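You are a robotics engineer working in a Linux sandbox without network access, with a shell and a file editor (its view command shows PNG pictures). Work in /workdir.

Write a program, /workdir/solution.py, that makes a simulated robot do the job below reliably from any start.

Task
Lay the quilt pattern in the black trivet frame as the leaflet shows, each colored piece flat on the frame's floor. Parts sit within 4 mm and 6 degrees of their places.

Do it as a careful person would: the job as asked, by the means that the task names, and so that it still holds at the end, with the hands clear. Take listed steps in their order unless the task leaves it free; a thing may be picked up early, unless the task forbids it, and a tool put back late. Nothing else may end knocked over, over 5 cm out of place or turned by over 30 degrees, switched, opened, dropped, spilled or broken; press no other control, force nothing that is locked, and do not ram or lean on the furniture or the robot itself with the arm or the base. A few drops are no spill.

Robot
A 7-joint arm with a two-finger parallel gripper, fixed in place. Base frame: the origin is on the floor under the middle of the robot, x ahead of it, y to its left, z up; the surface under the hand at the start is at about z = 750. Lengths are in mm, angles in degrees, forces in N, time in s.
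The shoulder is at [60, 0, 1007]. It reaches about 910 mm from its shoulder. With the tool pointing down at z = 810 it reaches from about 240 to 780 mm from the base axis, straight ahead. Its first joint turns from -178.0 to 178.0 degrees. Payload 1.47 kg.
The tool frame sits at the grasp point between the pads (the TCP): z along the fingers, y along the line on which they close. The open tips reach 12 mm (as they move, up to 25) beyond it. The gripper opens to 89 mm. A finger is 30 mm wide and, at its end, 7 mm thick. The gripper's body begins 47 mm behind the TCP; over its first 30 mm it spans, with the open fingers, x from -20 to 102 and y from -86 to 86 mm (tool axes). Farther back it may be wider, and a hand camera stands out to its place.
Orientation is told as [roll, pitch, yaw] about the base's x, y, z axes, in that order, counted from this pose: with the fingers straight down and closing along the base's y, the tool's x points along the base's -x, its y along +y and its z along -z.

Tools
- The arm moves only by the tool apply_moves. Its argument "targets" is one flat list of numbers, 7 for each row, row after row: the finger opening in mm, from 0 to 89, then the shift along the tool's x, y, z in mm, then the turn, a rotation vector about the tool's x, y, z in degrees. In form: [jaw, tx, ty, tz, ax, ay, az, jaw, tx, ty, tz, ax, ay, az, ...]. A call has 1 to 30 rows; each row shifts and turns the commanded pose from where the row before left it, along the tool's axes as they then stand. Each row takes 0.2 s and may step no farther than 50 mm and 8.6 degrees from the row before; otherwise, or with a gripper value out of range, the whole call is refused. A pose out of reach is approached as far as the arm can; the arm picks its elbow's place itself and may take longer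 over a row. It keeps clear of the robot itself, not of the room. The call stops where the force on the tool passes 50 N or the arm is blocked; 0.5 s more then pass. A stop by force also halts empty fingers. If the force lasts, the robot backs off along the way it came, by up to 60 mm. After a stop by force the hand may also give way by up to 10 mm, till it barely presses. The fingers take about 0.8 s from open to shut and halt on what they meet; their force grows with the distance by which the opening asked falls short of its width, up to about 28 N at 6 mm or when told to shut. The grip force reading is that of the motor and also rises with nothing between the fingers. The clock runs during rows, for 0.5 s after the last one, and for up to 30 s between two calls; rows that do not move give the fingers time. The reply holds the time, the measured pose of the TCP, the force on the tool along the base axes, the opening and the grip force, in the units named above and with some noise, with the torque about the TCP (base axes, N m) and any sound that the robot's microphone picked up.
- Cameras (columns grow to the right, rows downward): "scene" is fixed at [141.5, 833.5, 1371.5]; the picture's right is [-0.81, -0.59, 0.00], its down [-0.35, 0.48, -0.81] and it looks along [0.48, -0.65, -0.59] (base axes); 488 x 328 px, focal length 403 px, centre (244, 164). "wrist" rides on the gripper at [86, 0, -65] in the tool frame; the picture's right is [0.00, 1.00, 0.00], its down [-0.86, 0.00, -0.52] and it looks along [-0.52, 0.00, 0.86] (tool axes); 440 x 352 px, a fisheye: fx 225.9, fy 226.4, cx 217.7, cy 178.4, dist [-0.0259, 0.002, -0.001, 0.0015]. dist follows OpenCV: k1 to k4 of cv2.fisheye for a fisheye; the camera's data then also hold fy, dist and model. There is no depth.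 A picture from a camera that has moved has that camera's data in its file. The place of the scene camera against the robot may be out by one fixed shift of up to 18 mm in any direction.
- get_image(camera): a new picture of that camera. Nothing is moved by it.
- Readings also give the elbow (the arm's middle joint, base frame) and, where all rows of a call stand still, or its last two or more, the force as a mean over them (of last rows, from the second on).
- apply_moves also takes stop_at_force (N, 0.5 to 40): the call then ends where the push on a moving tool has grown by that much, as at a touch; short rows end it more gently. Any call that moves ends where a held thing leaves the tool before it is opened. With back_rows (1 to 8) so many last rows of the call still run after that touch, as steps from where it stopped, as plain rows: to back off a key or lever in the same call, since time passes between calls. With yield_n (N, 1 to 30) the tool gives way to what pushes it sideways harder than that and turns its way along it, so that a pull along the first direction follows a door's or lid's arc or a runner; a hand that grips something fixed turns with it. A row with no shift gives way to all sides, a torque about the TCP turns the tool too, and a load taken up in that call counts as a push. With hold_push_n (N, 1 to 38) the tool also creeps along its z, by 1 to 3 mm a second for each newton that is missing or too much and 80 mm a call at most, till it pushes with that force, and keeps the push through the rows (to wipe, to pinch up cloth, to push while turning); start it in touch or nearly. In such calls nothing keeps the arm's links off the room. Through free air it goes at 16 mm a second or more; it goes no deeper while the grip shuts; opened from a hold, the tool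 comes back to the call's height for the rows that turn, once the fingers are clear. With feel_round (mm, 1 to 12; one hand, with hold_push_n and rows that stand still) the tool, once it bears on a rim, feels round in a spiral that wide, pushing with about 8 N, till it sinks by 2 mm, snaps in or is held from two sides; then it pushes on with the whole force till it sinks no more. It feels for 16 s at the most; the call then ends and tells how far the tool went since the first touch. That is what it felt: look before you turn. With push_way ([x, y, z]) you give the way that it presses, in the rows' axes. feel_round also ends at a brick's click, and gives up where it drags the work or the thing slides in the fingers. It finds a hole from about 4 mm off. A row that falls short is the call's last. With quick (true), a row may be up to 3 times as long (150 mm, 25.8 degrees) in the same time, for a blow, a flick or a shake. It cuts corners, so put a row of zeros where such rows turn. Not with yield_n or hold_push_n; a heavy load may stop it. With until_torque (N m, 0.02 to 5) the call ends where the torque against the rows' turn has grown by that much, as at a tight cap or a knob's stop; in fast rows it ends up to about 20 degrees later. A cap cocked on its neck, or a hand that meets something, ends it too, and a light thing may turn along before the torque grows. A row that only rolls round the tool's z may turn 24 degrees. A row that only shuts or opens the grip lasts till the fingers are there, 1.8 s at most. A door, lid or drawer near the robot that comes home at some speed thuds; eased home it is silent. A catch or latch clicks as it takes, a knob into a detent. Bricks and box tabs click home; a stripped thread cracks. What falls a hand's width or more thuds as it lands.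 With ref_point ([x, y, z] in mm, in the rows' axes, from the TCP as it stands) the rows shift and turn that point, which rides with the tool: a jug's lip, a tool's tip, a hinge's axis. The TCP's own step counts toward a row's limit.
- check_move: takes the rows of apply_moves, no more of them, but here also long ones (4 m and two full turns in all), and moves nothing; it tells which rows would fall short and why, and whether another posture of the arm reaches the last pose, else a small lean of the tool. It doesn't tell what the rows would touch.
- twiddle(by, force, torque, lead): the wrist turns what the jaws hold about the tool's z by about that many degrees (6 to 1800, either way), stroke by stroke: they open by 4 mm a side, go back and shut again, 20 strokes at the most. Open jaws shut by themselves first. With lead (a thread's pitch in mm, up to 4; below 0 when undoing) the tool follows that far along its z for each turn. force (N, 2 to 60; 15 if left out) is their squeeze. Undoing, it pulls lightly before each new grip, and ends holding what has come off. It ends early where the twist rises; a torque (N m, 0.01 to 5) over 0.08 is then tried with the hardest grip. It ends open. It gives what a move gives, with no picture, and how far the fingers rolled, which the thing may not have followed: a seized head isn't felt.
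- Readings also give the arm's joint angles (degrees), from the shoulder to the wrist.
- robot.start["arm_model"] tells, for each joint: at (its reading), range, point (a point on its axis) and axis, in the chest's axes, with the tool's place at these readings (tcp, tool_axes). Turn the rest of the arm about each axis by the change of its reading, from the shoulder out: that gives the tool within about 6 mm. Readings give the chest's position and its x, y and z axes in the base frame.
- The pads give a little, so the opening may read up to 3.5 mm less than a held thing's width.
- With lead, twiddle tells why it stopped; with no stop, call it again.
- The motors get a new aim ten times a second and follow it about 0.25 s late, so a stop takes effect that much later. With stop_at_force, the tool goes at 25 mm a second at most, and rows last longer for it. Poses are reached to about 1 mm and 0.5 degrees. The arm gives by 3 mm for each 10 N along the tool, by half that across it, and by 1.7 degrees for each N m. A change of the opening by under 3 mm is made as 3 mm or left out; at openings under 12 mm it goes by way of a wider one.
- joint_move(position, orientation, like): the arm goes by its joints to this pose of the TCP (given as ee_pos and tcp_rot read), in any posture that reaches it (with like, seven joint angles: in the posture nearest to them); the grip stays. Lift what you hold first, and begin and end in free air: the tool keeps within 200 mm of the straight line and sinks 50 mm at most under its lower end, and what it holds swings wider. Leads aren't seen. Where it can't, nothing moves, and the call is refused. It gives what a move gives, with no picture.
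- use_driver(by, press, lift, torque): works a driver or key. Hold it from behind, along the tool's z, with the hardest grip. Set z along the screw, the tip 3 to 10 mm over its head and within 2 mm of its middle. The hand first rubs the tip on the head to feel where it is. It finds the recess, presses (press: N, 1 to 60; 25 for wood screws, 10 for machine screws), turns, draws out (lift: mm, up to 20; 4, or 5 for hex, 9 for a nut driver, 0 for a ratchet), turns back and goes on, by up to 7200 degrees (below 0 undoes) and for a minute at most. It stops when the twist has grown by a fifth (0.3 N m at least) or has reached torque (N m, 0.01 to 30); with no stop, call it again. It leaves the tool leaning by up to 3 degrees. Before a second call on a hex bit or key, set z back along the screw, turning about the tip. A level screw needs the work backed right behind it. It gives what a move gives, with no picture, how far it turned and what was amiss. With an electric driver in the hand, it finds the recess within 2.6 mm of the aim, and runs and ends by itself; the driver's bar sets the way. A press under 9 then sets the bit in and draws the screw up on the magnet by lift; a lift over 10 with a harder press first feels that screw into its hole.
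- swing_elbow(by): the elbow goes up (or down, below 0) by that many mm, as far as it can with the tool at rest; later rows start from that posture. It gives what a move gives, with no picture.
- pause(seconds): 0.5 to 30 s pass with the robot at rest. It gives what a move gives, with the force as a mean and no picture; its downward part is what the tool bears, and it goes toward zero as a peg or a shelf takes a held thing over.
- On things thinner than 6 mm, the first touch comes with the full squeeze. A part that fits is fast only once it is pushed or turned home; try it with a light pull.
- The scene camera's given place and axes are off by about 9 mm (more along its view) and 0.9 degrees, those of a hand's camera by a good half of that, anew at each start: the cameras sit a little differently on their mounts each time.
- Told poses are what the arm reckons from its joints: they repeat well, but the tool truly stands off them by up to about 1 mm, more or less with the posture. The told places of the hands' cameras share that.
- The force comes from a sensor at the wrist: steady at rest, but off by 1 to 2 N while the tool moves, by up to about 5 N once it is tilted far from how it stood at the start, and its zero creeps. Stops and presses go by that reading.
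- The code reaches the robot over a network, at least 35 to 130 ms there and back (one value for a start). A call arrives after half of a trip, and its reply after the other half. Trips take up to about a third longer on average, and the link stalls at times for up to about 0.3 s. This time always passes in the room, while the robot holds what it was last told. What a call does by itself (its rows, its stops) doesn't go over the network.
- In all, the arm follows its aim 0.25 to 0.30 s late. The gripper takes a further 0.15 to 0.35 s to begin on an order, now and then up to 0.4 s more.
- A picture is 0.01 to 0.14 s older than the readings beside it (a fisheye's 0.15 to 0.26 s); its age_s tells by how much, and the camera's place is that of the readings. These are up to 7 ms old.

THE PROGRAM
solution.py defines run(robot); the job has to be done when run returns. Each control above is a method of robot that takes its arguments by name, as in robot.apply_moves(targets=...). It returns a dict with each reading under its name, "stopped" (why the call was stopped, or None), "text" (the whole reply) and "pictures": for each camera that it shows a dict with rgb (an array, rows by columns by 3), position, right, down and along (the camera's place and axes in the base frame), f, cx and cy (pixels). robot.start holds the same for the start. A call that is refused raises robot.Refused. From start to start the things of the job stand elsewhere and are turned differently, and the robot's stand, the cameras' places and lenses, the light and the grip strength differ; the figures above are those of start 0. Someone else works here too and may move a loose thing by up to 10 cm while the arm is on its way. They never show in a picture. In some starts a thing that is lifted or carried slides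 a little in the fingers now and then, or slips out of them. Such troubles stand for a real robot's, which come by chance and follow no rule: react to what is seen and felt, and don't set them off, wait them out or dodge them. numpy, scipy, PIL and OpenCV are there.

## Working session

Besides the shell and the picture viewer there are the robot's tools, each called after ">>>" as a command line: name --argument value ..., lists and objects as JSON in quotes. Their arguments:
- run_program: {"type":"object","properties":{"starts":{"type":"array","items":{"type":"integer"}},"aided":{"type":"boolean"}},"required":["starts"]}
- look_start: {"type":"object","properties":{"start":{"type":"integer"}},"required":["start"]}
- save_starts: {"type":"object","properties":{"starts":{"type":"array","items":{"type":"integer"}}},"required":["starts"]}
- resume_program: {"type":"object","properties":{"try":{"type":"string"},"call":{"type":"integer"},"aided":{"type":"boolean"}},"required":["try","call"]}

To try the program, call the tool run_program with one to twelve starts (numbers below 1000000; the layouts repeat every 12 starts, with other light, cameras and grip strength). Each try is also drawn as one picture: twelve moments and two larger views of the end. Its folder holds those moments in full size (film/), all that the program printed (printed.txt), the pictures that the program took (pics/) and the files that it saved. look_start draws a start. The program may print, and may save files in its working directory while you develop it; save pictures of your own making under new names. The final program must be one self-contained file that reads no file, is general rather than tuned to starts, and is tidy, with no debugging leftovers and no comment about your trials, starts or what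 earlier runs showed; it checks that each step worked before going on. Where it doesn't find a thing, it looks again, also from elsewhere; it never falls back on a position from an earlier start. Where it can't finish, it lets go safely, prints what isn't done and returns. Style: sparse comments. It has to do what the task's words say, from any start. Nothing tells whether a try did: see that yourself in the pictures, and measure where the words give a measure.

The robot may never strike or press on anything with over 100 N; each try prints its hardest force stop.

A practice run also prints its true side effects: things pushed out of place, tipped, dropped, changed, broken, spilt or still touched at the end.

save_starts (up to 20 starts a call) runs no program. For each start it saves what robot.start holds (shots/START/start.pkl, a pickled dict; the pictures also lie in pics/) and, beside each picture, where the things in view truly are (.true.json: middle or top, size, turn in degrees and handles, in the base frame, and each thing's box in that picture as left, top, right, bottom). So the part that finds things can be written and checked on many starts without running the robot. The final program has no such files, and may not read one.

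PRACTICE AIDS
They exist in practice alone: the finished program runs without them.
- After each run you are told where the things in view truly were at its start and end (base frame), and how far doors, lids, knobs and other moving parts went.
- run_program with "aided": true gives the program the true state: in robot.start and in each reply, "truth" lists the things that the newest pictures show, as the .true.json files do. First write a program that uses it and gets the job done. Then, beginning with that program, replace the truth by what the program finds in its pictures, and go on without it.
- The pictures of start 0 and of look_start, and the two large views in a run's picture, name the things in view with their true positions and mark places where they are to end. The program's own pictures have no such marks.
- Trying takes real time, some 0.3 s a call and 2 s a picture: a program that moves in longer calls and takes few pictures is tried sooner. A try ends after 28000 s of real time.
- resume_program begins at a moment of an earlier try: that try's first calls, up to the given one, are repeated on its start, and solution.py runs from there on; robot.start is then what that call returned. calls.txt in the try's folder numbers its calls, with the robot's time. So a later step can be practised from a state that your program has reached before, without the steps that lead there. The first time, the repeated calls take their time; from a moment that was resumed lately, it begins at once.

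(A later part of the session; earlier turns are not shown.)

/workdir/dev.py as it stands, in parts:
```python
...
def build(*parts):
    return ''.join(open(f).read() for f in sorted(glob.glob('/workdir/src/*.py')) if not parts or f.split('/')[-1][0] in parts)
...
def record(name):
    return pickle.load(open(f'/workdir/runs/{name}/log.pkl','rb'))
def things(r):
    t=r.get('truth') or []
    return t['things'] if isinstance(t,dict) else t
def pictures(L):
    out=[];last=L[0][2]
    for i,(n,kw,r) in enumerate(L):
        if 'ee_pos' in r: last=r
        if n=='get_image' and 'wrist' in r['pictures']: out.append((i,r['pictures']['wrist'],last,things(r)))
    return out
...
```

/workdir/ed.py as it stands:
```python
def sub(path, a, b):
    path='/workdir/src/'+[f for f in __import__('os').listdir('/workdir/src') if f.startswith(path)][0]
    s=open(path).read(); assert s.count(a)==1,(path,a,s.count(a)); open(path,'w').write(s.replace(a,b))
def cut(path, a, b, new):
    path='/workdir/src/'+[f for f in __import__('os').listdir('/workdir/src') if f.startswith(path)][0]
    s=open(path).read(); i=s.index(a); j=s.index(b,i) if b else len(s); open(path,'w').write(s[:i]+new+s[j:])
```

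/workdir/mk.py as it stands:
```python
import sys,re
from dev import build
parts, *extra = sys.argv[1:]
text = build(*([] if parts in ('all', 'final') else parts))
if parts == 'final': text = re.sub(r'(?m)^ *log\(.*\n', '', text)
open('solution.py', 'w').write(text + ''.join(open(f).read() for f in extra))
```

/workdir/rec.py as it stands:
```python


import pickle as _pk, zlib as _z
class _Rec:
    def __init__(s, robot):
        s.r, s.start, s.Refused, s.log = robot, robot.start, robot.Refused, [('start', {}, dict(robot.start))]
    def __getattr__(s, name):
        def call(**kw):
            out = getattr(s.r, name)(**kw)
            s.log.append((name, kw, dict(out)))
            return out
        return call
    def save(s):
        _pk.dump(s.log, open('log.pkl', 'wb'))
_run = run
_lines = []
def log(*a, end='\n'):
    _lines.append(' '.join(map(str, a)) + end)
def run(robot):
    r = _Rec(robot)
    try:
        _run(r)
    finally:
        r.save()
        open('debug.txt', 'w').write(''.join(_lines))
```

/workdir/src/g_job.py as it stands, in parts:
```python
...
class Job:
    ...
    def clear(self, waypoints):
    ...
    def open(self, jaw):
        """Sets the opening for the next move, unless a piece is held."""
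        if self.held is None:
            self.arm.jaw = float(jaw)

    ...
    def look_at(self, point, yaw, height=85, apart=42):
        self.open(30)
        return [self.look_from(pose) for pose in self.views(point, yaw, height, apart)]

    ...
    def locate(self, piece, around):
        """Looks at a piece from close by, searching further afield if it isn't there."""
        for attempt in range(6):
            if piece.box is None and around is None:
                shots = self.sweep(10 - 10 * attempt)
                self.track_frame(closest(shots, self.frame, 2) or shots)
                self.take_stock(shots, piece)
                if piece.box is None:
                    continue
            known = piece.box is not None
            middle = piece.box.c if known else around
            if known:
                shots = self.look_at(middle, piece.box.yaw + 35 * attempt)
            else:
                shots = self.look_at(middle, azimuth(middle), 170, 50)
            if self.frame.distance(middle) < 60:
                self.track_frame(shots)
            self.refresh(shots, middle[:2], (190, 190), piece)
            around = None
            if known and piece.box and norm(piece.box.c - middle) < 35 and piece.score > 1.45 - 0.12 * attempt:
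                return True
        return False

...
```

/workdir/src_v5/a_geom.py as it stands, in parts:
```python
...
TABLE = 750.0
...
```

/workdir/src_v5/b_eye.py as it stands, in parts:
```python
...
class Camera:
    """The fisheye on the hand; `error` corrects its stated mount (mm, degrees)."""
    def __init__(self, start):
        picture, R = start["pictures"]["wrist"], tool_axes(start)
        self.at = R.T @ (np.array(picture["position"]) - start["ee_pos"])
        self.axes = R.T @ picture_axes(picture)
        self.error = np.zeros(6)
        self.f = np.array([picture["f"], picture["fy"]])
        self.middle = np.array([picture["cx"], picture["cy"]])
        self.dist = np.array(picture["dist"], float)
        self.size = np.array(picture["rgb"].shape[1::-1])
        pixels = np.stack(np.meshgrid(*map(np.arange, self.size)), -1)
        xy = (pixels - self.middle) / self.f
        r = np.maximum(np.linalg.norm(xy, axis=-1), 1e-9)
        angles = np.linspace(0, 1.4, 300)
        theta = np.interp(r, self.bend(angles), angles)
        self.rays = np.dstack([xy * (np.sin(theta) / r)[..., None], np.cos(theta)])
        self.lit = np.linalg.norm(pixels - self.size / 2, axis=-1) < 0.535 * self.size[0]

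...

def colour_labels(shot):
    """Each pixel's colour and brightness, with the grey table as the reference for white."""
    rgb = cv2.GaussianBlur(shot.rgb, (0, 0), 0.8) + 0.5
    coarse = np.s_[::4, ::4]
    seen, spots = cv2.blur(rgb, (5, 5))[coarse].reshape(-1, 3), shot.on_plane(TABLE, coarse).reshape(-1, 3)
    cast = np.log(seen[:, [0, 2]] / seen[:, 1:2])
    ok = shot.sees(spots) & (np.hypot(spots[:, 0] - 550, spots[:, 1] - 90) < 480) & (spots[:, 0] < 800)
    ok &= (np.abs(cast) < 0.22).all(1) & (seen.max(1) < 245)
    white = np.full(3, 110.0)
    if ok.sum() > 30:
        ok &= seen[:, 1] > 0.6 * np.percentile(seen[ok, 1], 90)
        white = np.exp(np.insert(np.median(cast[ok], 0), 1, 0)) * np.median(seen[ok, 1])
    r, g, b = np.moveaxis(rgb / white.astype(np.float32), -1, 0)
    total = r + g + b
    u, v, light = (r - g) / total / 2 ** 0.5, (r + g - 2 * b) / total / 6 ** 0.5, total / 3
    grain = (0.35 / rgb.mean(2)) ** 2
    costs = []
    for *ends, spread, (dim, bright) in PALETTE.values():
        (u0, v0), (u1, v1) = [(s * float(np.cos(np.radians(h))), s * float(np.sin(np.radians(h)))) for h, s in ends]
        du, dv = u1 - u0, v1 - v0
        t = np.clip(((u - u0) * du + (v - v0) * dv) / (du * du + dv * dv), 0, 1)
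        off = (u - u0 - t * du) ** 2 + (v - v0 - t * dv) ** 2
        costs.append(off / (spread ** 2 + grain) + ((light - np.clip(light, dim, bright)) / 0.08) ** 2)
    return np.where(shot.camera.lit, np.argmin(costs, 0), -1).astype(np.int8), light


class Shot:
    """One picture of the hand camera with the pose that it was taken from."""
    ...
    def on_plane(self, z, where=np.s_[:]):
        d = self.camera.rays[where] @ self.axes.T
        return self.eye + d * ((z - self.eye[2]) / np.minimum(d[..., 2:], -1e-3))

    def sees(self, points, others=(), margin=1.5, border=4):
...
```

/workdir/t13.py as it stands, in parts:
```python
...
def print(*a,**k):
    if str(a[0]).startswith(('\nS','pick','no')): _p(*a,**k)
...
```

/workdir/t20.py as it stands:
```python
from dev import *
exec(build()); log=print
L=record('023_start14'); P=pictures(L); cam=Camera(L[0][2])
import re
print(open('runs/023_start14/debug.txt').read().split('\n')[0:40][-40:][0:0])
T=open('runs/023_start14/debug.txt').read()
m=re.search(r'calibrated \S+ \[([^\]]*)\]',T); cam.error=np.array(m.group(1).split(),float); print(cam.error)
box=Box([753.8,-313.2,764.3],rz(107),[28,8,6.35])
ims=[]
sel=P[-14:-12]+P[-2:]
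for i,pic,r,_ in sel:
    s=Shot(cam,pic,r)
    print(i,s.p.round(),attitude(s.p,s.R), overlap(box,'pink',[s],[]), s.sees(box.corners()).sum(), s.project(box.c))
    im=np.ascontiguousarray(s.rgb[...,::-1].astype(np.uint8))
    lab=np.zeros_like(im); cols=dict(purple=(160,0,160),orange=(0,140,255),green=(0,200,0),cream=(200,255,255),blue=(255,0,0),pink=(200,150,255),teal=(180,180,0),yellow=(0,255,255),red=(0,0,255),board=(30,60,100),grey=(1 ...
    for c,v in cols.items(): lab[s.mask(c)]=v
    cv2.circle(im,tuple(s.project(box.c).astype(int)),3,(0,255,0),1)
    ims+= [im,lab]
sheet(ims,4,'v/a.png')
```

View /workdir/v/a.png

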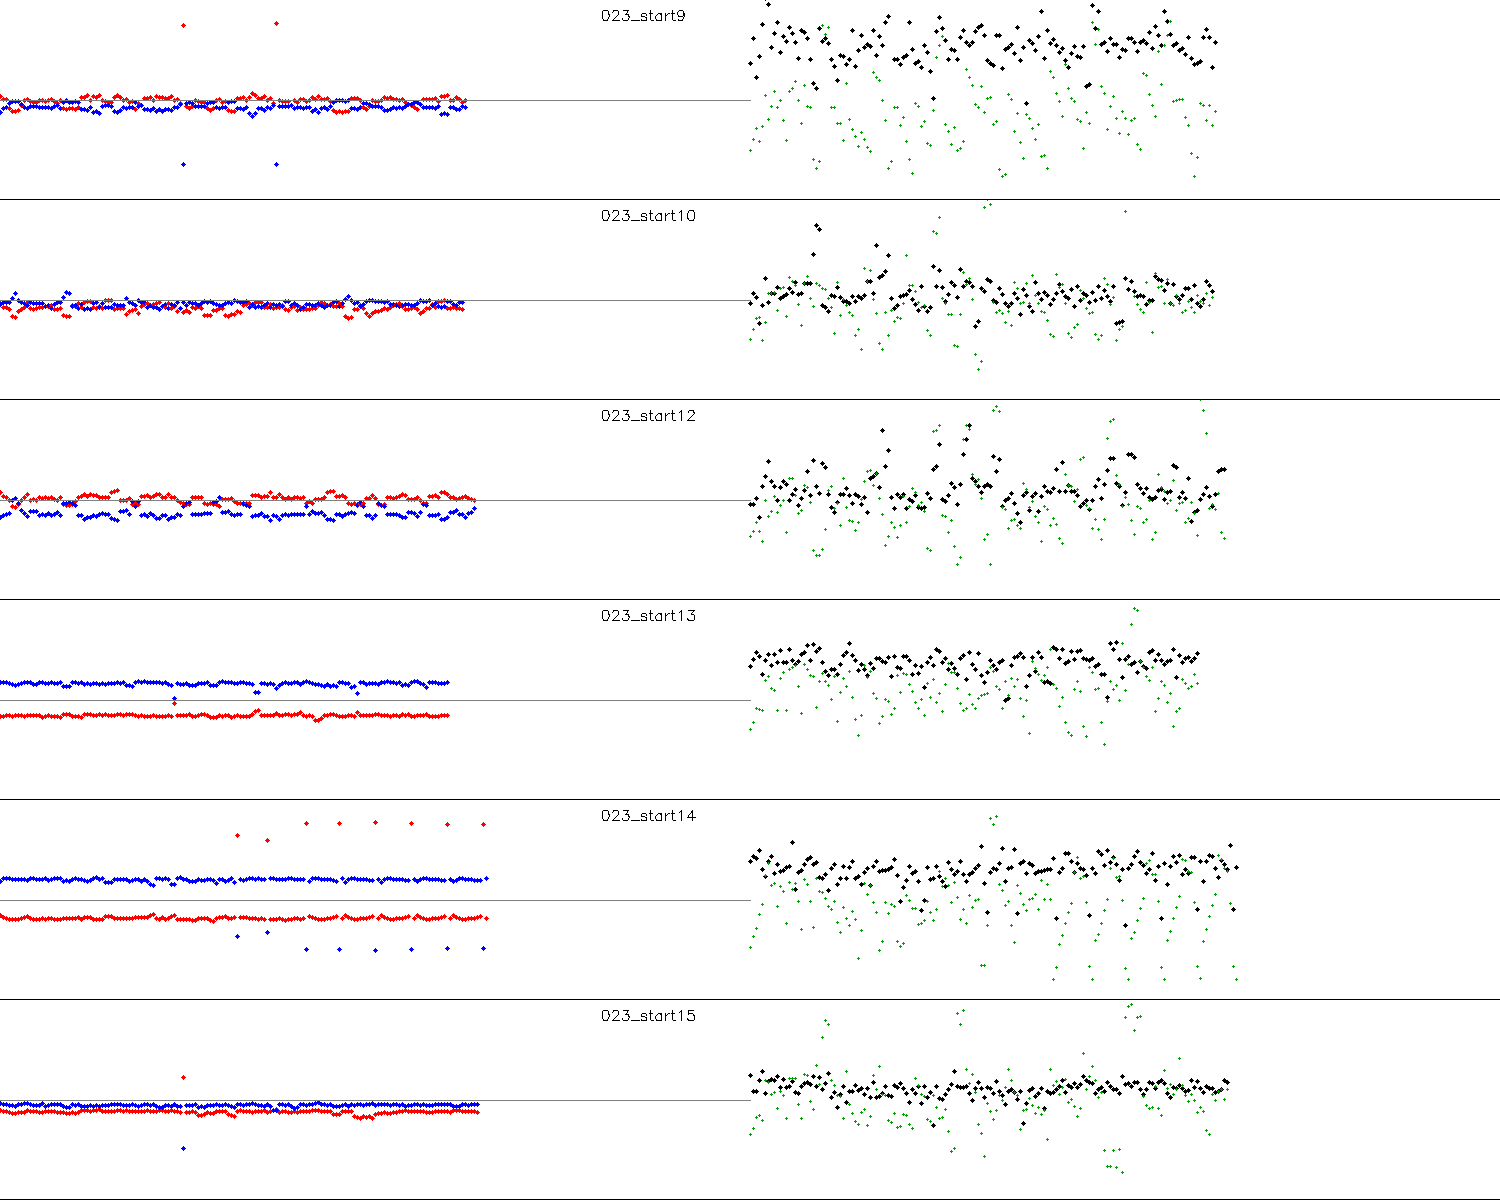

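```bash
cd /workdir && cat > e1.py <<'EOF'
from ed import *
cut('b', 'def colour_labels(shot):', '    r, g, b = np.moveaxis', '''def table_colour(shot, rgb):
    """The grey table's colour in a picture; its cast hardly changes between pictures, which tells it from the boards."""
    earlier, coarse = shot.camera.whites, np.s_[::4, ::4]
    white = np.median(earlier, 0) if earlier else np.array([0, 0, 110.0])
    seen, spots = cv2.blur(rgb, (5, 5))[coarse].reshape(-1, 3), shot.on_plane(TABLE, coarse).reshape(-1, 3)
    cast = np.log(seen[:, [0, 2]] / seen[:, 1:2])
    ok = shot.sees(spots) & (np.hypot(spots[:, 0] - 550, spots[:, 1] - 90) < 480) & (spots[:, 0] < 800)
    ok &= (np.abs(cast - white[:2]) < (0.08 if len(earlier) > 2 else 0.15)).all(1) & (seen.max(1) < 245)
    if ok.sum() > 150:
        ok &= seen[:, 1] > 0.6 * np.percentile(seen[ok, 1], 90)
        white = np.median(np.c_[cast, seen[:, 1]][ok], 0)
        earlier.append(white)
    return np.exp([white[0], 0, white[1]]) * white[2]


def colour_labels(shot):
    """Each pixel's colour and brightness, with the table as the reference for white."""
    rgb = cv2.GaussianBlur(shot.rgb, (0, 0), 0.8) + 0.5
''')
sub('b', 'rgb / white.astype(np.float32)', 'rgb / table_colour(shot, rgb).astype(np.float32)')
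sub('b', """        self.error = np.zeros(6)
        self.f =""", """        self.error, self.whites = np.zeros(6), []
        self.f =""")
sub('g', "self.look_at(middle, piece.box.yaw + 35 * attempt)", "self.look_at(middle, piece.box.yaw + 35 * attempt, 85 + 9 * attempt, 42 - 4 * attempt)")
EOF
python3 e1.py && cat > t22.py <<'EOF'
from dev import *
import sys,os
exec(build()); log=print
_t=table_colour
W=[]
def table_colour(s,rgb):
    w=_t(s,rgb); W.append([*np.log(w[[0,2]]/w[1]),w[1]]); return w
for d in sorted(glob.glob('runs/02[123]_start*')+glob.glob('runs/01[67]_start*')):
    if not os.path.exists(d+'/log.pkl'): continue
    L=record(d[5:]); P=pictures(L); cam=Camera(L[0][2]); W.clear()
    for i,pic,r,_ in P: Shot(cam,pic,r)
    w=np.array(W)
    print(d,len(w),len(cam.whites),*[np.percentile(w[:,k],[0,50,100]).round(3 if k<2 else 0).tolist() for k in range(3)])
EOF
python3 t22.py; for s in 9 10 12 13 15; do echo == $s; grep -A8 -E "^pick (yellow|red)" runs/023_start$s/debug.txt | grep -oE "lowered.*|laid .*|push.*|^pick [a-z]+ [0-9]+" | cut -c1-120; done
```

```text
runs/016_start0 174 174 [-0.06, -0.045, -0.034] [-0.013, 0.01, 0.02] [74.0, 97.0, 113.0]
runs/016_start1 149 149 [-0.04, -0.016, 0.005] [-0.057, -0.034, -0.006] [101.0, 126.0, 148.0]
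runs/017_start2 171 171 [-0.07, -0.031, 0.005] [-0.08, -0.039, 0.007] [84.0, 112.0, 130.0]
runs/017_start3 168 168 [-0.042, -0.02, -0.008] [-0.085, -0.07, -0.052] [99.0, 125.0, 152.0]
runs/017_start4 163 163 [-0.023, 0.002, 0.015] [-0.027, -0.005, 0.006] [76.0, 102.0, 136.0]
runs/017_start5 173 173 [0.02, 0.063, 0.096] [-0.164, -0.118, -0.053] [96.0, 136.0, 167.0]
runs/017_start6 187 187 [-0.077, -0.048, -0.038] [-0.062, -0.053, -0.026] [84.0, 109.0, 123.0]
runs/021_start10 102 102 [-0.045, -0.023, -0.002] [-0.024, -0.009, 0.019] [68.0, 101.0, 173.0]
runs/021_start11 176 176 [-0.06, -0.022, -0.002] [-0.049, -0.031, 0.016] [91.0, 121.0, 144.0]
runs/021_start7 161 161 [-0.085, -0.067, -0.054] [0.027, 0.041, 0.047] [82.0, 112.0, 124.0]
runs/021_start8 155 155 [0.046, 0.068, 0.081] [-0.082, -0.068, -0.047] [74.0, 95.0, 112.0]
runs/021_start9 209 209 [-0.03, -0.003, 0.012] [-0.038, -0.017, -0.001] [114.0, 154.0, 208.0]
runs/022_start10 174 174 [-0.047, -0.021, -0.001] [-0.024, -0.009, 0.019] [76.0, 106.0, 174.0]
runs/022_start9 125 125 [-0.029, -0.002, 0.011] [-0.033, -0.018, -0.002] [111.0, 156.0, 211.0]
runs/023_start10 155 155 [-0.047, -0.021, -0.002] [-0.024, -0.009, 0.018] [73.0, 105.0, 175.0]
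runs/023_start12 159 159 [-0.018, 0.005, 0.023] [-0.051, -0.036, 0.006] [78.0, 108.0, 174.0]
runs/023_start13 150 150 [-0.051, -0.04, -0.035] [0.026, 0.042, 0.048] [117.0, 139.0, 157.0]
runs/023_start14 163 163 [-0.054, -0.047, -0.04] [0.044, 0.052, 0.056] [110.0, 131.0, 158.0]
runs/023_start15 160 160 [-0.046, -0.03, -0.025] [-0.018, -0.012, -0.005] [92.0, 112.0, 129.0]
runs/023_start9 156 156 [-0.03, -0.002, 0.012] [-0.037, -0.019, -0.001] [114.0, 156.0, 209.0]
== 9
pick yellow 40
lowered [ 0.2  1.3 -0.1] [0.4 0.1 3.3] 
push 5.0 of 3.7 [0.1 0.  0.3] [0.6, 0.4, 0.8] None
laid yellow 40 mm piece True score 1.65 along -0.0 across -0.8 twist 0.5 open -0.6 top -0.3 t 963.4
pick yellow 24
pick yellow 24
lowered [ 0.7 -0.1  4.8] [-0.2 -0.1  1.3] CAUGHT
lowered [ 0.5  0.3 -0.3] [-0.4  0.7  3.3] 
pick red 24
lowered [ 0.6 -0.2  0.3] [-0.6  0.2  3.9] 
laid red 24 mm piece True score 1.73 along -0.0 across 0.0 twist 0.2 open 0.0 top -0.6 t 1100.0
== 10
pick yellow 40
lowered [-0.2 -1.8  1.2] [ 0.1 -0.2  4.3] 
push 5.5 of 3.4 [-0.1  0.3 -0.4] [0.2, -0.2, -0.3] None
laid yellow 40 mm piece True score 1.53 along 0.0 across -0.7 twist -0.5 open -0.5 top 0.4 t 1035.0
pick yellow 24
lowered [0.5 0.1 0.9] [-0.3  0.1  0.2] 
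laid yellow 24 mm piece True score 1.51 along -0.0 across -0.6 twist 0.5 open -0.5 top 0.5 t 1074.2
pick red 24
lowered [ 0.9 -0.1  0.9] [-1.3 -0.4  4.2] 
laid red 24 mm piece True score 1.44 along -0.0 across 0.0 twist 0.7 open 0.1 top 0.4 t 1117.7
== 12
pick yellow 40
lowered [ 0.2 -1.3  0.3] [-1.2 -0.7  5. ] 
push 5.1 of 3.7 [-0.   0.5  0.7] [-1.6, -0.7, 0.1] None
laid yellow 40 mm piece True score 1.58 along 0.0 across -0.6 twist -0.7 open -0.4 top 0.4 t 1078.4
pick yellow 24
lowered [-0.5  0.3  1.1] [-1.6 -0.6  1.2] 
laid yellow 24 mm piece True score 1.48 along 0.0 across -0.6 twist -1.3 open -0.4 top 0.4 t 1117.4
pick red 24
pick red 24
lowered [ 0.   0.2 -0.3] [-2.4 -1.1  3.8] 
laid red 24 mm piece True score 1.44 along 0.0 across 0.0 twist 1.9 open 0.4 top -0.5 t 1192.7
== 13
pick yellow 40
pick yellow 40
lowered [0.3 1.2 0.1] [-0.5 -0.2  4. ] 
push 4.0 of 3.2 [0.3 0.1 0.3] [-0.6, 0.1, 0.0] None
laid yellow 40 mm piece True score 1.57 along -0.0 across -0.8 twist -0.0 open -0.8 top -0.1 t 951.9
pick yellow 24
lowered [ 0.2 -0.5  0.4] [-2.6 -0.1  4.8] 
laid yellow 24 mm piece True score 1.42 along 0.0 across -0.5 twist 1.5 open -0.2 top -0.1 t 995.4
pick red 24
lowered [-0.  -0.3  0.6] [-1.7 -0.4  1.1] 
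laid red 24 mm piece True score 1.77 along 0.0 across 0.0 twist 0.2 open 0.0 top -0.3 t 1039.8
== 15
pick yellow 40
lowered [-0.3 -1.7 -0.3] [ 1.  -0.8  2.1] 
push 5.0 of 3.4 [ 0.1 -0.4 -0.2] [-0.2, 0.0, -0.3] None
laid yellow 40 mm piece True score 1.49 along 0.0 across -0.7 twist -0.8 open -0.4 top 0.1 t 1081.1
pick yellow 24
lowered [0.5 0.3 5.1] [-0.7 -0.4 -0.3] CAUGHT
lowered [0.5 0.6 0.2] [-1.6 -0.4  2.9] 
pick red 24
lowered [ 0.8 -0.3  0.2] [-2.  -0.7  4.3] 
laid red 24 mm piece True score 1.51 along -0.0 across 0.0 twist 0.7 open 0.1 top 0.0 t 1182.9
```

```bash
cd /workdir && cat > e1.py <<'EOF'
from ed import *
sub('b', '(0.08 if len(earlier) > 2 else 0.15)', '(0.1 if len(earlier) > 2 else 0.2)')
EOF
python3 e1.py && python3 t20.py | tail -4; python3 - <<'EOF'
from dev import *
for d in sorted(glob.glob('runs/0*_start*'))[::-1]:
    try: L=record(d[5:])
    except Exception: continue
    t=[things(r) for n,kw,r in [x for x in L if len(x)==3] if things(r)]
    if t: print(d,len(t),t[-1][:2]); break
EOF
python3 mk.py all rec.py; grep -n "" runs/023_start15/calls.txt | sed -n '1,5p'; python3 - <<'EOF'
import re
T=open('/workdir/runs/023_start15/debug.txt').read()
i=T.index('pick yellow 24'); print(T[i:i+1500])
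T=open('/workdir/runs/023_start9/debug.txt').read()
i=T.index('pick yellow 24'); print(T[i:i+2200])
EOF
```

```text
688 [ 692. -330.  833.] (array([  1.93, -27.79,   0.  ]), 183.389125605204) (np.float64(0.038461538461538464), np.float64(0.0)) 8 [154.23 152.12]
690 [ 727. -253.  835.] (array([ -1.38, -27.85,   0.  ]), 176.62289512150846) (np.float64(1.0), np.float64(0.0)) 8 [271.64 152.7 ]
712 [ 692. -329.  834.] (array([  1.78, -27.85,   0.  ]), 183.43133281345987) (np.float64(0.002403846153846154), np.float64(0.0)) 8 [155.09 152.53]
714 [ 727. -252.  834.] (array([ -1.55, -27.86,   0.  ]), 176.64869391575158) (np.float64(0.007614213197969543), np.float64(0.0)) 8 [272.41 152.78]
runs/007_start8 33 [{'name': 'trivet frame', 'centre': [634.0, 70.0, 756.0], 'size': [170.0, 170.0, 12.0], 'yaw': 158.0, 'tilt': 0, 'foot_top_z': [750.0, 762.0]}, {'name': 'square inlay block', 'centre': [651.0, -355.0, 756.0], 'size': [24.0, 24.0, 13.0], 'yaw': 4.0, 'tilt': 0, 'foot_top_z': [750.0, 763.0]}]
1:1 3.8 s joint_move
2:2 6.6 s apply_moves
3:3 6.8 s get_image
4:4 8.9 s apply_moves
5:5 9.0 s get_image
pick yellow 24 mm piece true True True lean [-0.  0.  0.] 212 jaw 30 fill 1.00 0.01
  width 15.7 True 17.5 err [-0.3  0.2  0.4] [-0.5, -0.2, -0.2] held [-0.3  0.  26.5]
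  held 0.66 1.00 [-0.8 -0.  -0.4 -0.  -0.3 -0. ]
  frame 0.76 [-0.1  0.5] -0.05  held 0.90 1.00 [ 0.1 -0.  -0.1 -0.   0.4 -0. ]
  frame 0.78 [0.7 0.1] -0.15  lowered [0.5 0.3 5.1] [-0.7 -0.4 -0.3] CAUGHT
  held 0.62 0.97 [-0.6 -0.  -0.3 -0.  -0.5 -0. ]
  frame 0.81 [-0.7 -0. ] 0.06  held 0.86 1.00 [0.2 0.  0.  0.  0.4 0. ]
  frame 0.76 [ 0.6 -0.1] -0.09  lowered [0.5 0.6 0.2] [-1.6 -0.4  2.9] 
  press [ 0.5  0.8 -0.1] [-1.1 -0.1  4.2] way [-0.3 -8.1  0. ] -> [0.6 2.5 0.1] [-0.3  2.2  2.9]
  frame 0.77 [-1. -0.] 0.16  laid yellow 24 mm piece True score 1.41 along 0.0 across -0.8 twist -1.7 open -0.4 top 0.1 t 1135.6
   see red 24 mm piece 1.68 (array([ 572. , -155.3,  764.3]), 86, 0) [1.68, 1.67]
pick red 24 mm piece true True True lean [ 0. -0.  0.] 103 jaw 38 fill 1.00 0.00
  width 23.5 True 17.6 err [-0.9 -0.5  0.4] [-0.2, -0.3, -0.3] held [-0.5 -0.  26.5]
  held 0.59 0.95 [-0.3 -0.  -0.6  0.  -1.1  0. ]
  frame 0.77 [1. 0.] -0.09  held 0.75 0.92 [0.4 0.  0.2 0.  0.9 0. ]
  frame 0.76 [0.2 0.2] -0.04  lowered [ 0.8 -0.3  0.2] [-2.  -0.7  4.3] 
  press [0.7 0.6 0. ] [-0.9 -0.4  4. ] way [ 0. -0.  0.] -> [0.7 0.6 0. ] [-0.9 -0.4  4. ]
  frame 0.72 [-0.7 -0.3] 0.2  laid red 24 mm piece True score 1.51 along -0.0 across 0.0 twist 0.7 open 0.1 top 0.0 t 1182.9
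  press [ 0.5  0.2 -0.2] [-1.3 -0.4  4.4] way [0. 0. 
pick yellow 24 mm piece true False False lean [-35. -34.   0.] 102 jaw 23 fill 1.00 0.00
  width 15.7 True 17.5 err [-0.   0.1  0.2] [0.1, 0.9, 0.1] held [-11.4   0.   22.9]
  set down False [409. 150. 781.] [0.3 0.7 0.3] [0.6, 0.6, 0.7] [94.2, 13.4, -63.4, 146.4, -6.6, 29.7, 103.2]
  posture [101.9, -9.9, -70.1, 142.5, -33.5, 48.4, 122.6]
   see yellow 24 mm piece 1.86 (array([407.2, 155.7, 756.4]), 115, 0) [1.86, 1.86]
pick yellow 24 mm piece true True True lean [-0.  0.  0.] 91 jaw 30 fill 1.00 0.00
  width 15.7 True 17.7 err [-0.   0.1 -0.5] [0.7, 0.4, -0.1] held [ 0.1  0.  25.6]
  held 0.83 0.98 [-0.6 -0.  -0.2  0.   0.8  0. ]
  frame 0.77 [0.1 0.4] -0.05  held 0.89 0.97 [-0.2 -0.  -0.4  0.   0.2  0. ]
  frame 0.78 [ 0.3 -0.3] -0.04  lowered [ 0.7 -0.1  4.8] [-0.2 -0.1  1.3] CAUGHT
  held 0.93 0.98 [-0.6 -0.  -0.2  0.   0.3  0. ]
  frame 0.78 [0.1 0.2] 0.02  held 0.99 0.98 [ 0.1 -0.  -0.   0.   0.2  0. ]
  frame 0.79 [-0.4  0.3] 0.07  lowered [ 0.5  0.3 -0.3] [-0.4  0.7  3.3] 
  press [-0.2  0.  -0.3] [-0.7  0.5  4.3] way [ 1.4 -7.8  0. ] -> [ 0.2  2.1 -0.2] [-0.5  2.7  3.7]
  frame 0.79 [-0.6 -0.5] -0.13  laid yellow 24 mm piece True score 1.48 along -0.0 across -0.7 twist -0.6 open -0.5 top -0.2 t 1054.0
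   see red 24 mm piece 1.58 (array([ 708.5, -237.9,  764.3]), 106, 0) [1.58, 1.56, -0.59]
pick red 24 mm piece true True True lean [-0. -0.  0.] 126 jaw 38 fill 1.00 0.00
  width 23.5 True 18.4 err [0.4 0.4 0.7] [0.6, 0.4, 0.3] held [ 0.2  0.  26.8]
  held 0.74 0.34 [-0.1 -0.  -0.3  0.   0.9  0. ]
  frame 0.78 [ 1.  -0.3] 0.05  held 0.95 0.53 [-0.4 -0.  -0.4  0.   0.5  0. ]
  frame 0.84 [-0.3  0.5] 0.02  lowered [ 0.6 -0.2  0.3] [-0.6  0.2  3.9] 
  press [ 0.3 -0.5 -0.6] [0.7 0.  4. ] way [0. 0. 0.] -> [ 0.3 -0.5 -0.6] [0.7 0.  4. ]
  frame 0.75 [-0.2  0. ] 0.05  laid red 24 mm piece True score 1.73 along -0.0 across 0.0 twist 0.2 open 0.0 top -0.6 t 1100.0
  press [ 0.3  0.3 -0.5] [-1.1  0.   4.6] way [0. 0. 0.] -> [ 0.3  0.3 -0.5] [-1.1  0.   4.6]
  press [ 0.5  0.2 -0.4] [-0.1  1.   4.1] way [0. 0. 0.] -> [ 0.5  0.2 -0.4] [-0.1  1.   4.1]
  press [-0.2  0.1 -0.4] [-0.6  0.3  5.3] way [0. 0. 0.] -> [-0.2  0.1 -0.4] [-0.6  0.3  5.3]
  press [ 0.6 -0.  -0
```

>>> run_program --starts '[14,16,17,18,19,20,21,22,23]'

```text
start 14: the program ran to its end; ended at 1341 s after 1076 calls; force stops 0; side effects: none; picture: runs/024_start14/film.png
truly, at the start (base frame, mm): trivet frame middle [582.0, 50.0, 756.0], turned 75.0 degrees; square inlay block middle [690.0, -321.0, 764.0], turned 45.0 degrees; short inlay log middle [530.0, 187.0, 758.0], turned 159.0 degrees; long inlay log middle [731.0, -145.0, 764.0], turned -132.0 degrees; short inlay log middle [806.0, 332.0, 756.0], turned 113.0 degrees; long inlay log middle [786.0, 424.0, 762.0], turned 162.0 degrees; short inlay log middle [754.0, -313.0, 764.0], turned -73.0 degrees; long inlay log middle [534.0, 239.0, 764.0], turned -174.0 degrees; short inlay log middle [700.0, 269.0,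 764.0], turned -90.0 degrees; long inlay log middle [747.0, -227.0, 764.0], turned 44.0 degrees; short inlay log middle [630.0, 427.0, 764.0], turned -49.0 degrees; long inlay log middle [526.0, 467.0, 756.0], turned -177.0 degrees; short inlay log middle [650.0, 231.0, 764.0], turned -73.0 degrees; long inlay log middle [684.0, -173.0, 764.0], turned -92.0 degrees; short inlay log middle [602.0, 293.0, 764.0], turned -90.0 degrees; long inlay log middle [639.0, -269.0, 764.0], turned -101.0 degrees
truly, at the end (base frame, mm): trivet frame middle [582.0, 50.0, 756.0], turned 75.0 degrees; square inlay block middle [582.0, 51.0, 762.0], turned 76.0 degrees; short inlay log middle [576.0, 31.0, 762.0], turned 167.0 degrees; long inlay log middle [559.0, 47.0, 762.0], turned -105.0 degrees; short inlay log middle [579.0, 73.0, 762.0], turned -15.0 degrees; long inlay log middle [602.0, 45.0, 762.0], turned -105.0 degrees; short inlay log middle [572.0, 15.0, 762.0], turned -15.0 degrees; long inlay log middle [544.0, 53.0, 762.0], turned -105.0 degrees; short inlay log middle [584.0, 88.0, 762.0], turned 165.0 degrees; long inlay log middle [617.0, 41.0, 762.0], turned 75.0 degrees; short inlay log middle [568.0, 0.0, 762.0], turned -15.0 degrees; long inlay log middle [529.0, 57.0, 762.0], turned -105.0 degrees; short inlay log middle [587.0, 103.0, 762.0], turned 165.0 degrees; long inlay log middle [632.0, 37.0, 762.0], turned 75.0 degrees; short inlay log middle [564.0, -16.0, 762.0], turned 165.0 degrees; long inlay log middle [514.0, 61.0, 762.0], turned 75.0 degrees
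The quilt is laid.

start 16: the program ran to its end; ended at 1345 s after 1039 calls; force stops 0; side effects: none; picture: runs/024_start16/film.png
truly, at the start (base frame, mm): trivet frame middle [622.0, 114.0, 756.0], turned -83.0 degrees; square inlay block middle [517.0, -296.0, 764.0], turned -12.0 degrees; short inlay log middle [489.0, 271.0, 764.0], turned -82.0 degrees; long inlay log middle [465.0, -125.0, 762.0], turned 66.0 degrees; short inlay log middle [655.0, 528.0, 761.0], turned -57.0 degrees; long inlay log middle [693.0, 469.0, 763.0], turned 24.0 degrees; short inlay log middle [663.0, -280.0, 764.0], turned -41.0 degrees; long inlay log middle [648.0, 238.0, 758.0], turned -178.0 degrees; short inlay log middle [642.0, 338.0, 764.0], turned -77.0 degrees; long inlay log middle [711.0, -184.0, 764.0], turned -44.0 degrees; short inlay log middle [523.0, 538.0, 756.0], turned 33.0 degrees; long inlay log middle [565.0, 429.0, 764.0], turned -82.0 degrees; short inlay log middle [676.0, 346.0, 764.0], turned -82.0 degrees; long inlay log middle [650.0, -59.0, 764.0], turned 132.0 degrees; short inlay log middle [529.0, 333.0, 764.0], turned -82.0 degrees; long inlay log middle [583.0, -213.0, 764.0], turned -82.0 degrees
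truly, at the end (base frame, mm): trivet frame middle [622.0, 114.0, 756.0], turned -83.0 degrees; square inlay block middle [621.0, 113.0, 762.0], turned 7.0 degrees; short inlay log middle [625.0, 93.0, 762.0], turned -173.0 degrees; long inlay log middle [602.0, 104.0, 762.0], turned -83.0 degrees; short inlay log middle [612.0, 134.0, 762.0], turned -173.0 degrees; long inlay log middle [642.0, 116.0, 762.0], turned 97.0 degrees; short inlay log middle [626.0, 77.0, 762.0], turned 7.0 degrees; long inlay log middle [586.0, 102.0, 762.0], turned -83.0 degrees; short inlay log middle [610.0, 150.0, 762.0], turned -173.0 degrees; long inlay log middle [658.0, 118.0, 762.0], turned 97.0 degrees; short inlay log middle [628.0, 62.0, 762.0], turned 7.0 degrees; long inlay log middle [571.0, 100.0, 762.0], turned -83.0 degrees; short inlay log middle [609.0, 165.0, 762.0], turned -173.0 degrees; long inlay log middle [674.0, 120.0, 762.0], turned -83.0 degrees; short inlay log middle [630.0, 46.0, 762.0], turned -173.0 degrees; long inlay log middle [555.0, 98.0, 762.0], turned 97.0 degrees
The quilt is laid.

start 17: the program ran to its end; ended at 1452 s after 1133 calls; force stops 0; side effects: none; picture: runs/024_start17/film.png
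truly, at the start (base frame, mm): trivet frame middle [487.0, 68.0, 756.0], turned 71.0 degrees; square inlay block middle [584.0, -325.0, 764.0], turned 2.0 degrees; short inlay log middle [503.0, 237.0, 764.0], turned -90.0 degrees; long inlay log middle [730.0, -137.0, 764.0], turned -10.0 degrees; short inlay log middle [470.0, 473.0, 758.0], turned -168.0 degrees; long inlay log middle [699.0, 399.0, 764.0], turned -90.0 degrees; short inlay log middle [660.0, -308.0, 764.0], turned -165.0 degrees; long inlay log middle [612.0, 269.0, 764.0], turned 104.0 degrees; short inlay log middle [699.0, 212.0, 764.0], turned 1.0 degrees; long inlay log middle [690.0, -204.0, 764.0], turned -90.0 degrees; short inlay log middle [650.0, 383.0, 764.0], turned -90.0 degrees; long inlay log middle [648.0, 477.0, 759.0], turned -15.0 degrees; short inlay log middle [721.0, 312.0, 764.0], turned 50.0 degrees; long inlay log middle [658.0, -80.0, 764.0], turned -174.0 degrees; short inlay log middle [552.0, 293.0, 764.0], turned -90.0 degrees; long inlay log middle [594.0, -224.0, 764.0], turned -100.0 degrees
truly, at the end (base frame, mm): trivet frame middle [487.0, 68.0, 756.0], turned 71.0 degrees; square inlay block middle [487.0, 69.0, 762.0], turned -18.0 degrees; short inlay log middle [481.0, 49.0, 762.0], turned 161.0 degrees; long inlay log middle [464.0, 67.0, 762.0], turned -109.0 degrees; short inlay log middle [487.0, 91.0, 762.0], turned 161.0 degrees; long inlay log middle [506.0, 61.0, 762.0], turned -109.0 degrees; short inlay log middle [474.0, 34.0, 762.0], turned 161.0 degrees; long inlay log middle [450.0, 74.0, 762.0], turned 71.0 degrees; short inlay log middle [492.0, 106.0, 762.0], turned -19.0 degrees; long inlay log middle [521.0, 56.0, 762.0],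 turned 71.0 degrees; short inlay log middle [470.0, 19.0, 762.0], turned 161.0 degrees; long inlay log middle [435.0, 78.0, 762.0], turned 71.0 degrees; short inlay log middle [496.0, 120.0, 762.0], turned -19.0 degrees; long inlay log middle [536.0, 52.0, 762.0], turned -109.0 degrees; short inlay log middle [465.0, 3.0, 762.0], turned 161.0 degrees; long inlay log middle [419.0, 83.0, 762.0], turned 71.0 degrees
The quilt is laid.

start 18: the program ran to its end; ended at 1451 s after 1096 calls; force stops 0; side effects: none; picture: runs/024_start18/film.png
truly, at the start (base frame, mm): trivet frame middle [512.0, 107.0, 756.0], turned -16.0 degrees; square inlay block middle [696.0, -264.0, 764.0], turned -13.0 degrees; short inlay log middle [467.0, 256.0, 759.0], turned -94.0 degrees; long inlay log middle [455.0, -168.0, 758.0], turned 82.0 degrees; short inlay log middle [472.0, 537.0, 756.0], turned 139.0 degrees; long inlay log middle [732.0, 438.0, 763.0], turned 6.0 degrees; short inlay log middle [643.0, -225.0, 764.0], turned 37.0 degrees; long inlay log middle [601.0, 311.0, 764.0], turned -90.0 degrees; short inlay log middle [650.0, 319.0, 764.0], turned -90.0 degrees; long inlay log middle [714.0, -146.0, 764.0], turned -96.0 degrees; short inlay log middle [696.0, 497.0, 764.0], turned -153.0 degrees; long inlay log middle [572.0, 461.0, 764.0], turned 76.0 degrees; short inlay log middle [723.0, 361.0, 764.0], turned -127.0 degrees; long inlay log middle [686.0, -34.0, 764.0], turned -49.0 degrees; short inlay log middle [553.0, 308.0, 764.0], turned -89.0 degrees; long inlay log middle [529.0, -284.0, 764.0], turned -6.0 degrees
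truly, at the end (base frame, mm): trivet frame middle [512.0, 107.0, 756.0], turned -16.0 degrees; square inlay block middle [512.0, 106.0, 762.0], turned 74.0 degrees; short inlay log middle [507.0, 87.0, 762.0], turned 164.0 degrees; long inlay log middle [490.0, 106.0, 762.0], turned -106.0 degrees; short inlay log middle [511.0, 129.0, 762.0], turned -16.0 degrees; long inlay log middle [532.0, 101.0, 762.0], turned 74.0 degrees; short inlay log middle [502.0, 72.0, 762.0], turned -16.0 degrees; long inlay log middle [475.0, 110.0, 762.0], turned -106.0 degrees; short inlay log middle [515.0, 144.0, 762.0], turned 164.0 degrees; long inlay log middle [547.0, 97.0, 762.0], turned 74.0 degrees; short inlay log middle [498.0, 57.0, 762.0], turned 164.0 degrees; long inlay log middle [460.0, 115.0, 762.0], turned 74.0 degrees; short inlay log middle [519.0, 159.0, 762.0], turned 164.0 degrees; long inlay log middle [562.0, 92.0, 762.0], turned 74.0 degrees; short inlay log middle [493.0, 41.0, 762.0], turned 164.0 degrees; long inlay log middle [444.0, 119.0, 762.0], turned 74.0 degrees
The quilt is laid.

start 19: the program ran to its end; ended at 1349 s after 1118 calls; force stops 0; side effects: none; picture: runs/024_start19/film.png
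truly, at the start (base frame, mm): trivet frame middle [607.0, 124.0, 756.0], turned -179.0 degrees; square inlay block middle [688.0, -301.0, 761.0], turned -119.0 degrees; short inlay log middle [547.0, 267.0, 764.0], turned -171.0 degrees; long inlay log middle [538.0, -103.0, 764.0], turned -168.0 degrees; short inlay log middle [574.0, 431.0, 764.0], turned 170.0 degrees; long inlay log middle [756.0, 470.0, 756.0], turned 103.0 degrees; short inlay log middle [623.0, -271.0, 764.0], turned 126.0 degrees; long inlay log middle [630.0, 358.0, 764.0], turned -170.0 degrees; short inlay log middle [677.0, 232.0, 758.0], turned 180.0 degrees; long inlay log middle [689.0, -179.0, 764.0], turned 66.0 degrees; short inlay log middle [650.0, 433.0, 764.0], turned -90.0 degrees; long inlay log middle [731.0, 543.0, 756.0], turned -15.0 degrees; short inlay log middle [699.0, 335.0, 764.0], turned -90.0 degrees; long inlay log middle [484.0, -63.0, 764.0], turned 91.0 degrees; short inlay log middle [520.0, 349.0, 764.0], turned 167.0 degrees; long inlay log middle [512.0, -180.0, 764.0], turned 172.0 degrees
truly, at the end (base frame, mm): trivet frame middle [585.0, 68.0, 756.0], turned -179.0 degrees; square inlay block middle [585.0, 68.0, 762.0], turned -179.0 degrees; short inlay log middle [584.0, 48.0, 762.0], turned -179.0 degrees; long inlay log middle [564.0, 60.0, 762.0], turned -89.0 degrees; short inlay log middle [577.0, 88.0, 762.0], turned -179.0 degrees; long inlay log middle [605.0, 68.0, 762.0], turned 91.0 degrees; short inlay log middle [585.0, 31.0, 762.0], turned -179.0 degrees; long inlay log middle [548.0, 60.0, 762.0], turned -89.0 degrees; short inlay log middle [576.0, 104.0, 762.0], turned -179.0 degrees; long inlay log middle [621.0, 68.0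, 762.0], turned 91.0 degrees; short inlay log middle [585.0, 15.0, 762.0], turned -179.0 degrees; long inlay log middle [532.0, 60.0, 762.0], turned 91.0 degrees; short inlay log middle [576.0, 120.0, 762.0], turned -179.0 degrees; long inlay log middle [636.0, 68.0, 762.0], turned -89.0 degrees; short inlay log middle [585.0, 0.0, 762.0], turned -179.0 degrees; long inlay log middle [516.0, 59.0, 762.0], turned -89.0 degrees
Not laid: red 24 mm piece

start 20: the program ran to its end; ended at 1352 s after 1034 calls; force stops 0; side effects: none; picture: runs/024_start20/film.png
truly, at the start (base frame, mm): trivet frame middle [634.0, 70.0, 756.0], turned 158.0 degrees; square inlay block middle [651.0, -355.0, 756.0], turned 4.0 degrees; short inlay log middle [515.0, 270.0, 764.0], turned -13.0 degrees; long inlay log middle [631.0, -121.0, 764.0], turned -152.0 degrees; short inlay log middle [638.0, 488.0, 756.0], turned 2.0 degrees; long inlay log middle [744.0, 393.0, 761.0], turned -146.0 degrees; short inlay log middle [499.0, -348.0, 756.0], turned 173.0 degrees; long inlay log middle [605.0, 239.0, 764.0], turned -109.0 degrees; short inlay log middle [650.0, 269.0, 764.0], turned -90.0 degrees; long inlay log middle [696.0, -194.0, 764.0], turned -90.0 degrees; short inlay log middle [637.0, 409.0, 764.0], turned 89.0 degrees; long inlay log middle [601.0, 383.0, 764.0], turned -90.0 degrees; short inlay log middle [699.0, 285.0, 764.0], turned -90.0 degrees; long inlay log middle [729.0, -311.0, 764.0], turned -83.0 degrees; short inlay log middle [552.0, 293.0, 764.0], turned -90.0 degrees; long inlay log middle [584.0, -232.0, 764.0], turned -90.0 degrees
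truly, at the end (base frame, mm): trivet frame middle [634.0, 70.0, 756.0], turned 158.0 degrees; square inlay block middle [634.0, 69.0, 762.0], turned 68.0 degrees; short inlay log middle [626.0, 50.0, 762.0], turned -22.0 degrees; long inlay log middle [612.0, 71.0, 762.0], turned -112.0 degrees; short inlay log middle [635.0, 92.0, 762.0], turned -22.0 degrees; long inlay log middle [653.0, 61.0, 762.0], turned 68.0 degrees; short inlay log middle [620.0, 36.0, 762.0], turned 158.0 degrees; long inlay log middle [598.0, 77.0, 762.0], turned -112.0 degrees; short inlay log middle [641.0, 107.0, 762.0], turned 158.0 degrees; long inlay log middle [667.0, 56.0, 762.0], turned 68.0 degrees; short inlay log middle [615.0, 21.0, 762.0], turned -22.0 degrees; long inlay log middle [583.0, 83.0, 762.0], turned -112.0 degrees; short inlay log middle [647.0, 121.0, 762.0], turned 158.0 degrees; long inlay log middle [683.0, 51.0, 762.0], turned 68.0 degrees; short inlay log middle [609.0, 7.0, 762.0], turned 158.0 degrees; long inlay log middle [568.0, 89.0, 762.0], turned 68.0 degrees
The quilt is laid.

start 21: the program ran to its end; ended at 1323 s after 1026 calls; force stops 0; side effects: none; picture: runs/024_start21/film.png
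truly, at the start (base frame, mm): trivet frame middle [622.0, 83.0, 756.0], turned -170.0 degrees; square inlay block middle [708.0, -238.0, 764.0], turned -164.0 degrees; short inlay log middle [517.0, 235.0, 763.0], turned -53.0 degrees; long inlay log middle [655.0, -142.0, 764.0], turned -19.0 degrees; short inlay log middle [545.0, 332.0, 764.0], turned -25.0 degrees; long inlay log middle [617.0, 483.0, 761.0], turned 109.0 degrees; short inlay log middle [539.0, -178.0, 764.0], turned -103.0 degrees; long inlay log middle [648.0, 266.0, 764.0], turned -94.0 degrees; short inlay log middle [693.0, 283.0, 764.0], turned 91.0 degrees; long inlay log middle [699.0, -286.0, 764.0], turned 12.0 degrees; short inlay log middle [524.0, 380.0, 764.0], turned 6.0 degrees; long inlay log middle [655.0, 387.0, 764.0], turned -94.0 degrees; short inlay log middle [747.0, 283.0, 764.0], turned -94.0 degrees; long inlay log middle [761.0, -114.0, 764.0], turned 97.0 degrees; short inlay log middle [601.0, 300.0, 764.0], turned -94.0 degrees; long inlay log middle [567.0, -349.0, 762.0], turned -166.0 degrees
truly, at the end (base frame, mm): trivet frame middle [622.0, 83.0, 756.0], turned -170.0 degrees; square inlay block middle [623.0, 82.0, 762.0], turned -80.0 degrees; short inlay log middle [626.0, 63.0, 762.0], turned 10.0 degrees; long inlay log middle [603.0, 71.0, 762.0], turned -80.0 degrees; short inlay log middle [611.0, 102.0, 762.0], turned 10.0 degrees; long inlay log middle [643.0, 86.0, 762.0], turned -80.0 degrees; short inlay log middle [629.0, 47.0, 762.0], turned 10.0 degrees; long inlay log middle [587.0, 70.0, 762.0], turned 100.0 degrees; short inlay log middle [609.0, 118.0, 762.0], turned 10.0 degrees; long inlay log middle [658.0, 89.0, 762.0],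 turned -80.0 degrees; short inlay log middle [632.0, 31.0, 762.0], turned 10.0 degrees; long inlay log middle [572.0, 66.0, 762.0], turned 100.0 degrees; short inlay log middle [606.0, 134.0, 762.0], turned -170.0 degrees; long inlay log middle [674.0, 92.0, 762.0], turned 100.0 degrees; short inlay log middle [634.0, 16.0, 762.0], turned -170.0 degrees; long inlay log middle [556.0, 64.0, 762.0], turned 100.0 degrees
The quilt is laid.

start 22: the program ran to its end; ended at 1312 s after 1031 calls; force stops 0; side effects: none; picture: runs/024_start22/film.png
truly, at the start (base frame, mm): trivet frame middle [578.0, 91.0, 756.0], turned -108.0 degrees; square inlay block middle [503.0, -290.0, 764.0], turned -85.0 degrees; short inlay log middle [486.0, 280.0, 764.0], turned 6.0 degrees; long inlay log middle [723.0, -101.0, 764.0], turned 20.0 degrees; short inlay log middle [744.0, 385.0, 761.0], turned -20.0 degrees; long inlay log middle [505.0, 536.0, 756.0], turned -165.0 degrees; short inlay log middle [662.0, -205.0, 764.0], turned 4.0 degrees; long inlay log middle [594.0, 343.0, 764.0], turned 112.0 degrees; short inlay log middle [655.0, 256.0, 764.0], turned 117.0 degrees; long inlay log middle [713.0, -287.0, 764.0], turned -56.0 degrees; short inlay log middle [723.0, 535.0, 761.0], turned -110.0 degrees; long inlay log middle [602.0, 451.0, 764.0], turned 102.0 degrees; short inlay log middle [699.0, 335.0, 764.0], turned -90.0 degrees; long inlay log middle [486.0, -93.0, 764.0], turned -88.0 degrees; short inlay log middle [552.0, 343.0, 764.0], turned -90.0 degrees; long inlay log middle [587.0, -290.0, 764.0], turned -142.0 degrees
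truly, at the end (base frame, mm): trivet frame middle [578.0, 91.0, 756.0], turned -108.0 degrees; square inlay block middle [577.0, 91.0, 762.0], turned -107.0 degrees; short inlay log middle [572.0, 71.0, 762.0], turned -18.0 degrees; long inlay log middle [555.0, 90.0, 762.0], turned -108.0 degrees; short inlay log middle [577.0, 113.0, 762.0], turned -18.0 degrees; long inlay log middle [597.0, 84.0, 762.0], turned -108.0 degrees; short inlay log middle [567.0, 56.0, 762.0], turned -18.0 degrees; long inlay log middle [540.0, 96.0, 762.0], turned 72.0 degrees; short inlay log middle [582.0, 128.0, 762.0], turned 162.0 degrees; long inlay log middle [612.0, 79.0, 762.0], turned 72.0 degrees; short inlay log middle [561.0, 41.0, 762.0], turned 162.0 degrees; long inlay log middle [525.0, 100.0, 762.0], turned 72.0 degrees; short inlay log middle [586.0, 143.0, 762.0], turned 162.0 degrees; long inlay log middle [627.0, 75.0, 762.0], turned 72.0 degrees; short inlay log middle [556.0, 26.0, 762.0], turned 162.0 degrees; long inlay log middle [510.0, 105.0, 762.0], turned -108.0 degrees
The quilt is laid.

start 23: the program ran to its end; ended at 1247 s after 1009 calls; force stops 0; side effects: none; picture: runs/024_start23/film.png
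truly, at the start (base frame, mm): trivet frame middle [508.0, 98.0, 756.0], turned 75.0 degrees; square inlay block middle [496.0, -166.0, 764.0], turned -78.0 degrees; short inlay log middle [625.0, 248.0, 762.0], turned -72.0 degrees; long inlay log middle [583.0, -97.0, 764.0], turned 160.0 degrees; short inlay log middle [526.0, 541.0, 756.0], turned 75.0 degrees; long inlay log middle [627.0, 524.0, 761.0], turned -49.0 degrees; short inlay log middle [590.0, -240.0, 764.0], turned -41.0 degrees; long inlay log middle [601.0, 311.0, 764.0], turned -90.0 degrees; short inlay log middle [650.0, 319.0, 764.0], turned -90.0 degrees; long inlay log middle [713.0, -229.0, 764.0], turned 115.0 degrees; short inlay log middle [737.0, 485.0, 763.0], turned -159.0 degrees; long inlay log middle [601.0, 433.0, 764.0], turned -90.0 degrees; short inlay log middle [701.0, 282.0, 764.0], turned 65.0 degrees; long inlay log middle [644.0, -123.0, 764.0], turned -89.0 degrees; short inlay log middle [552.0, 343.0, 764.0], turned -90.0 degrees; long inlay log middle [557.0, -290.0, 764.0], turned -1.0 degrees
truly, at the end (base frame, mm): trivet frame middle [508.0, 98.0, 756.0], turned 75.0 degrees; square inlay block middle [508.0, 97.0, 762.0], turned -104.0 degrees; short inlay log middle [504.0, 78.0, 762.0], turned -15.0 degrees; long inlay log middle [486.0, 96.0, 762.0], turned -105.0 degrees; short inlay log middle [507.0, 120.0, 762.0], turned -15.0 degrees; long inlay log middle [528.0, 92.0, 762.0], turned -105.0 degrees; short inlay log middle [499.0, 63.0, 762.0], turned -15.0 degrees; long inlay log middle [471.0, 100.0, 762.0], turned -105.0 degrees; short inlay log middle [511.0, 135.0, 762.0], turned 165.0 degrees; long inlay log middle [544.0, 88.0, 762.0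], turned -105.0 degrees; short inlay log middle [495.0, 47.0, 762.0], turned 165.0 degrees; long inlay log middle [456.0, 104.0, 762.0], turned -105.0 degrees; short inlay log middle [514.0, 150.0, 762.0], turned -15.0 degrees; long inlay log middle [559.0, 85.0, 762.0], turned 75.0 degrees; short inlay log middle [491.0, 32.0, 762.0], turned 165.0 degrees; long inlay log middle [440.0, 108.0, 762.0], turned 75.0 degrees
The quilt is laid.
```

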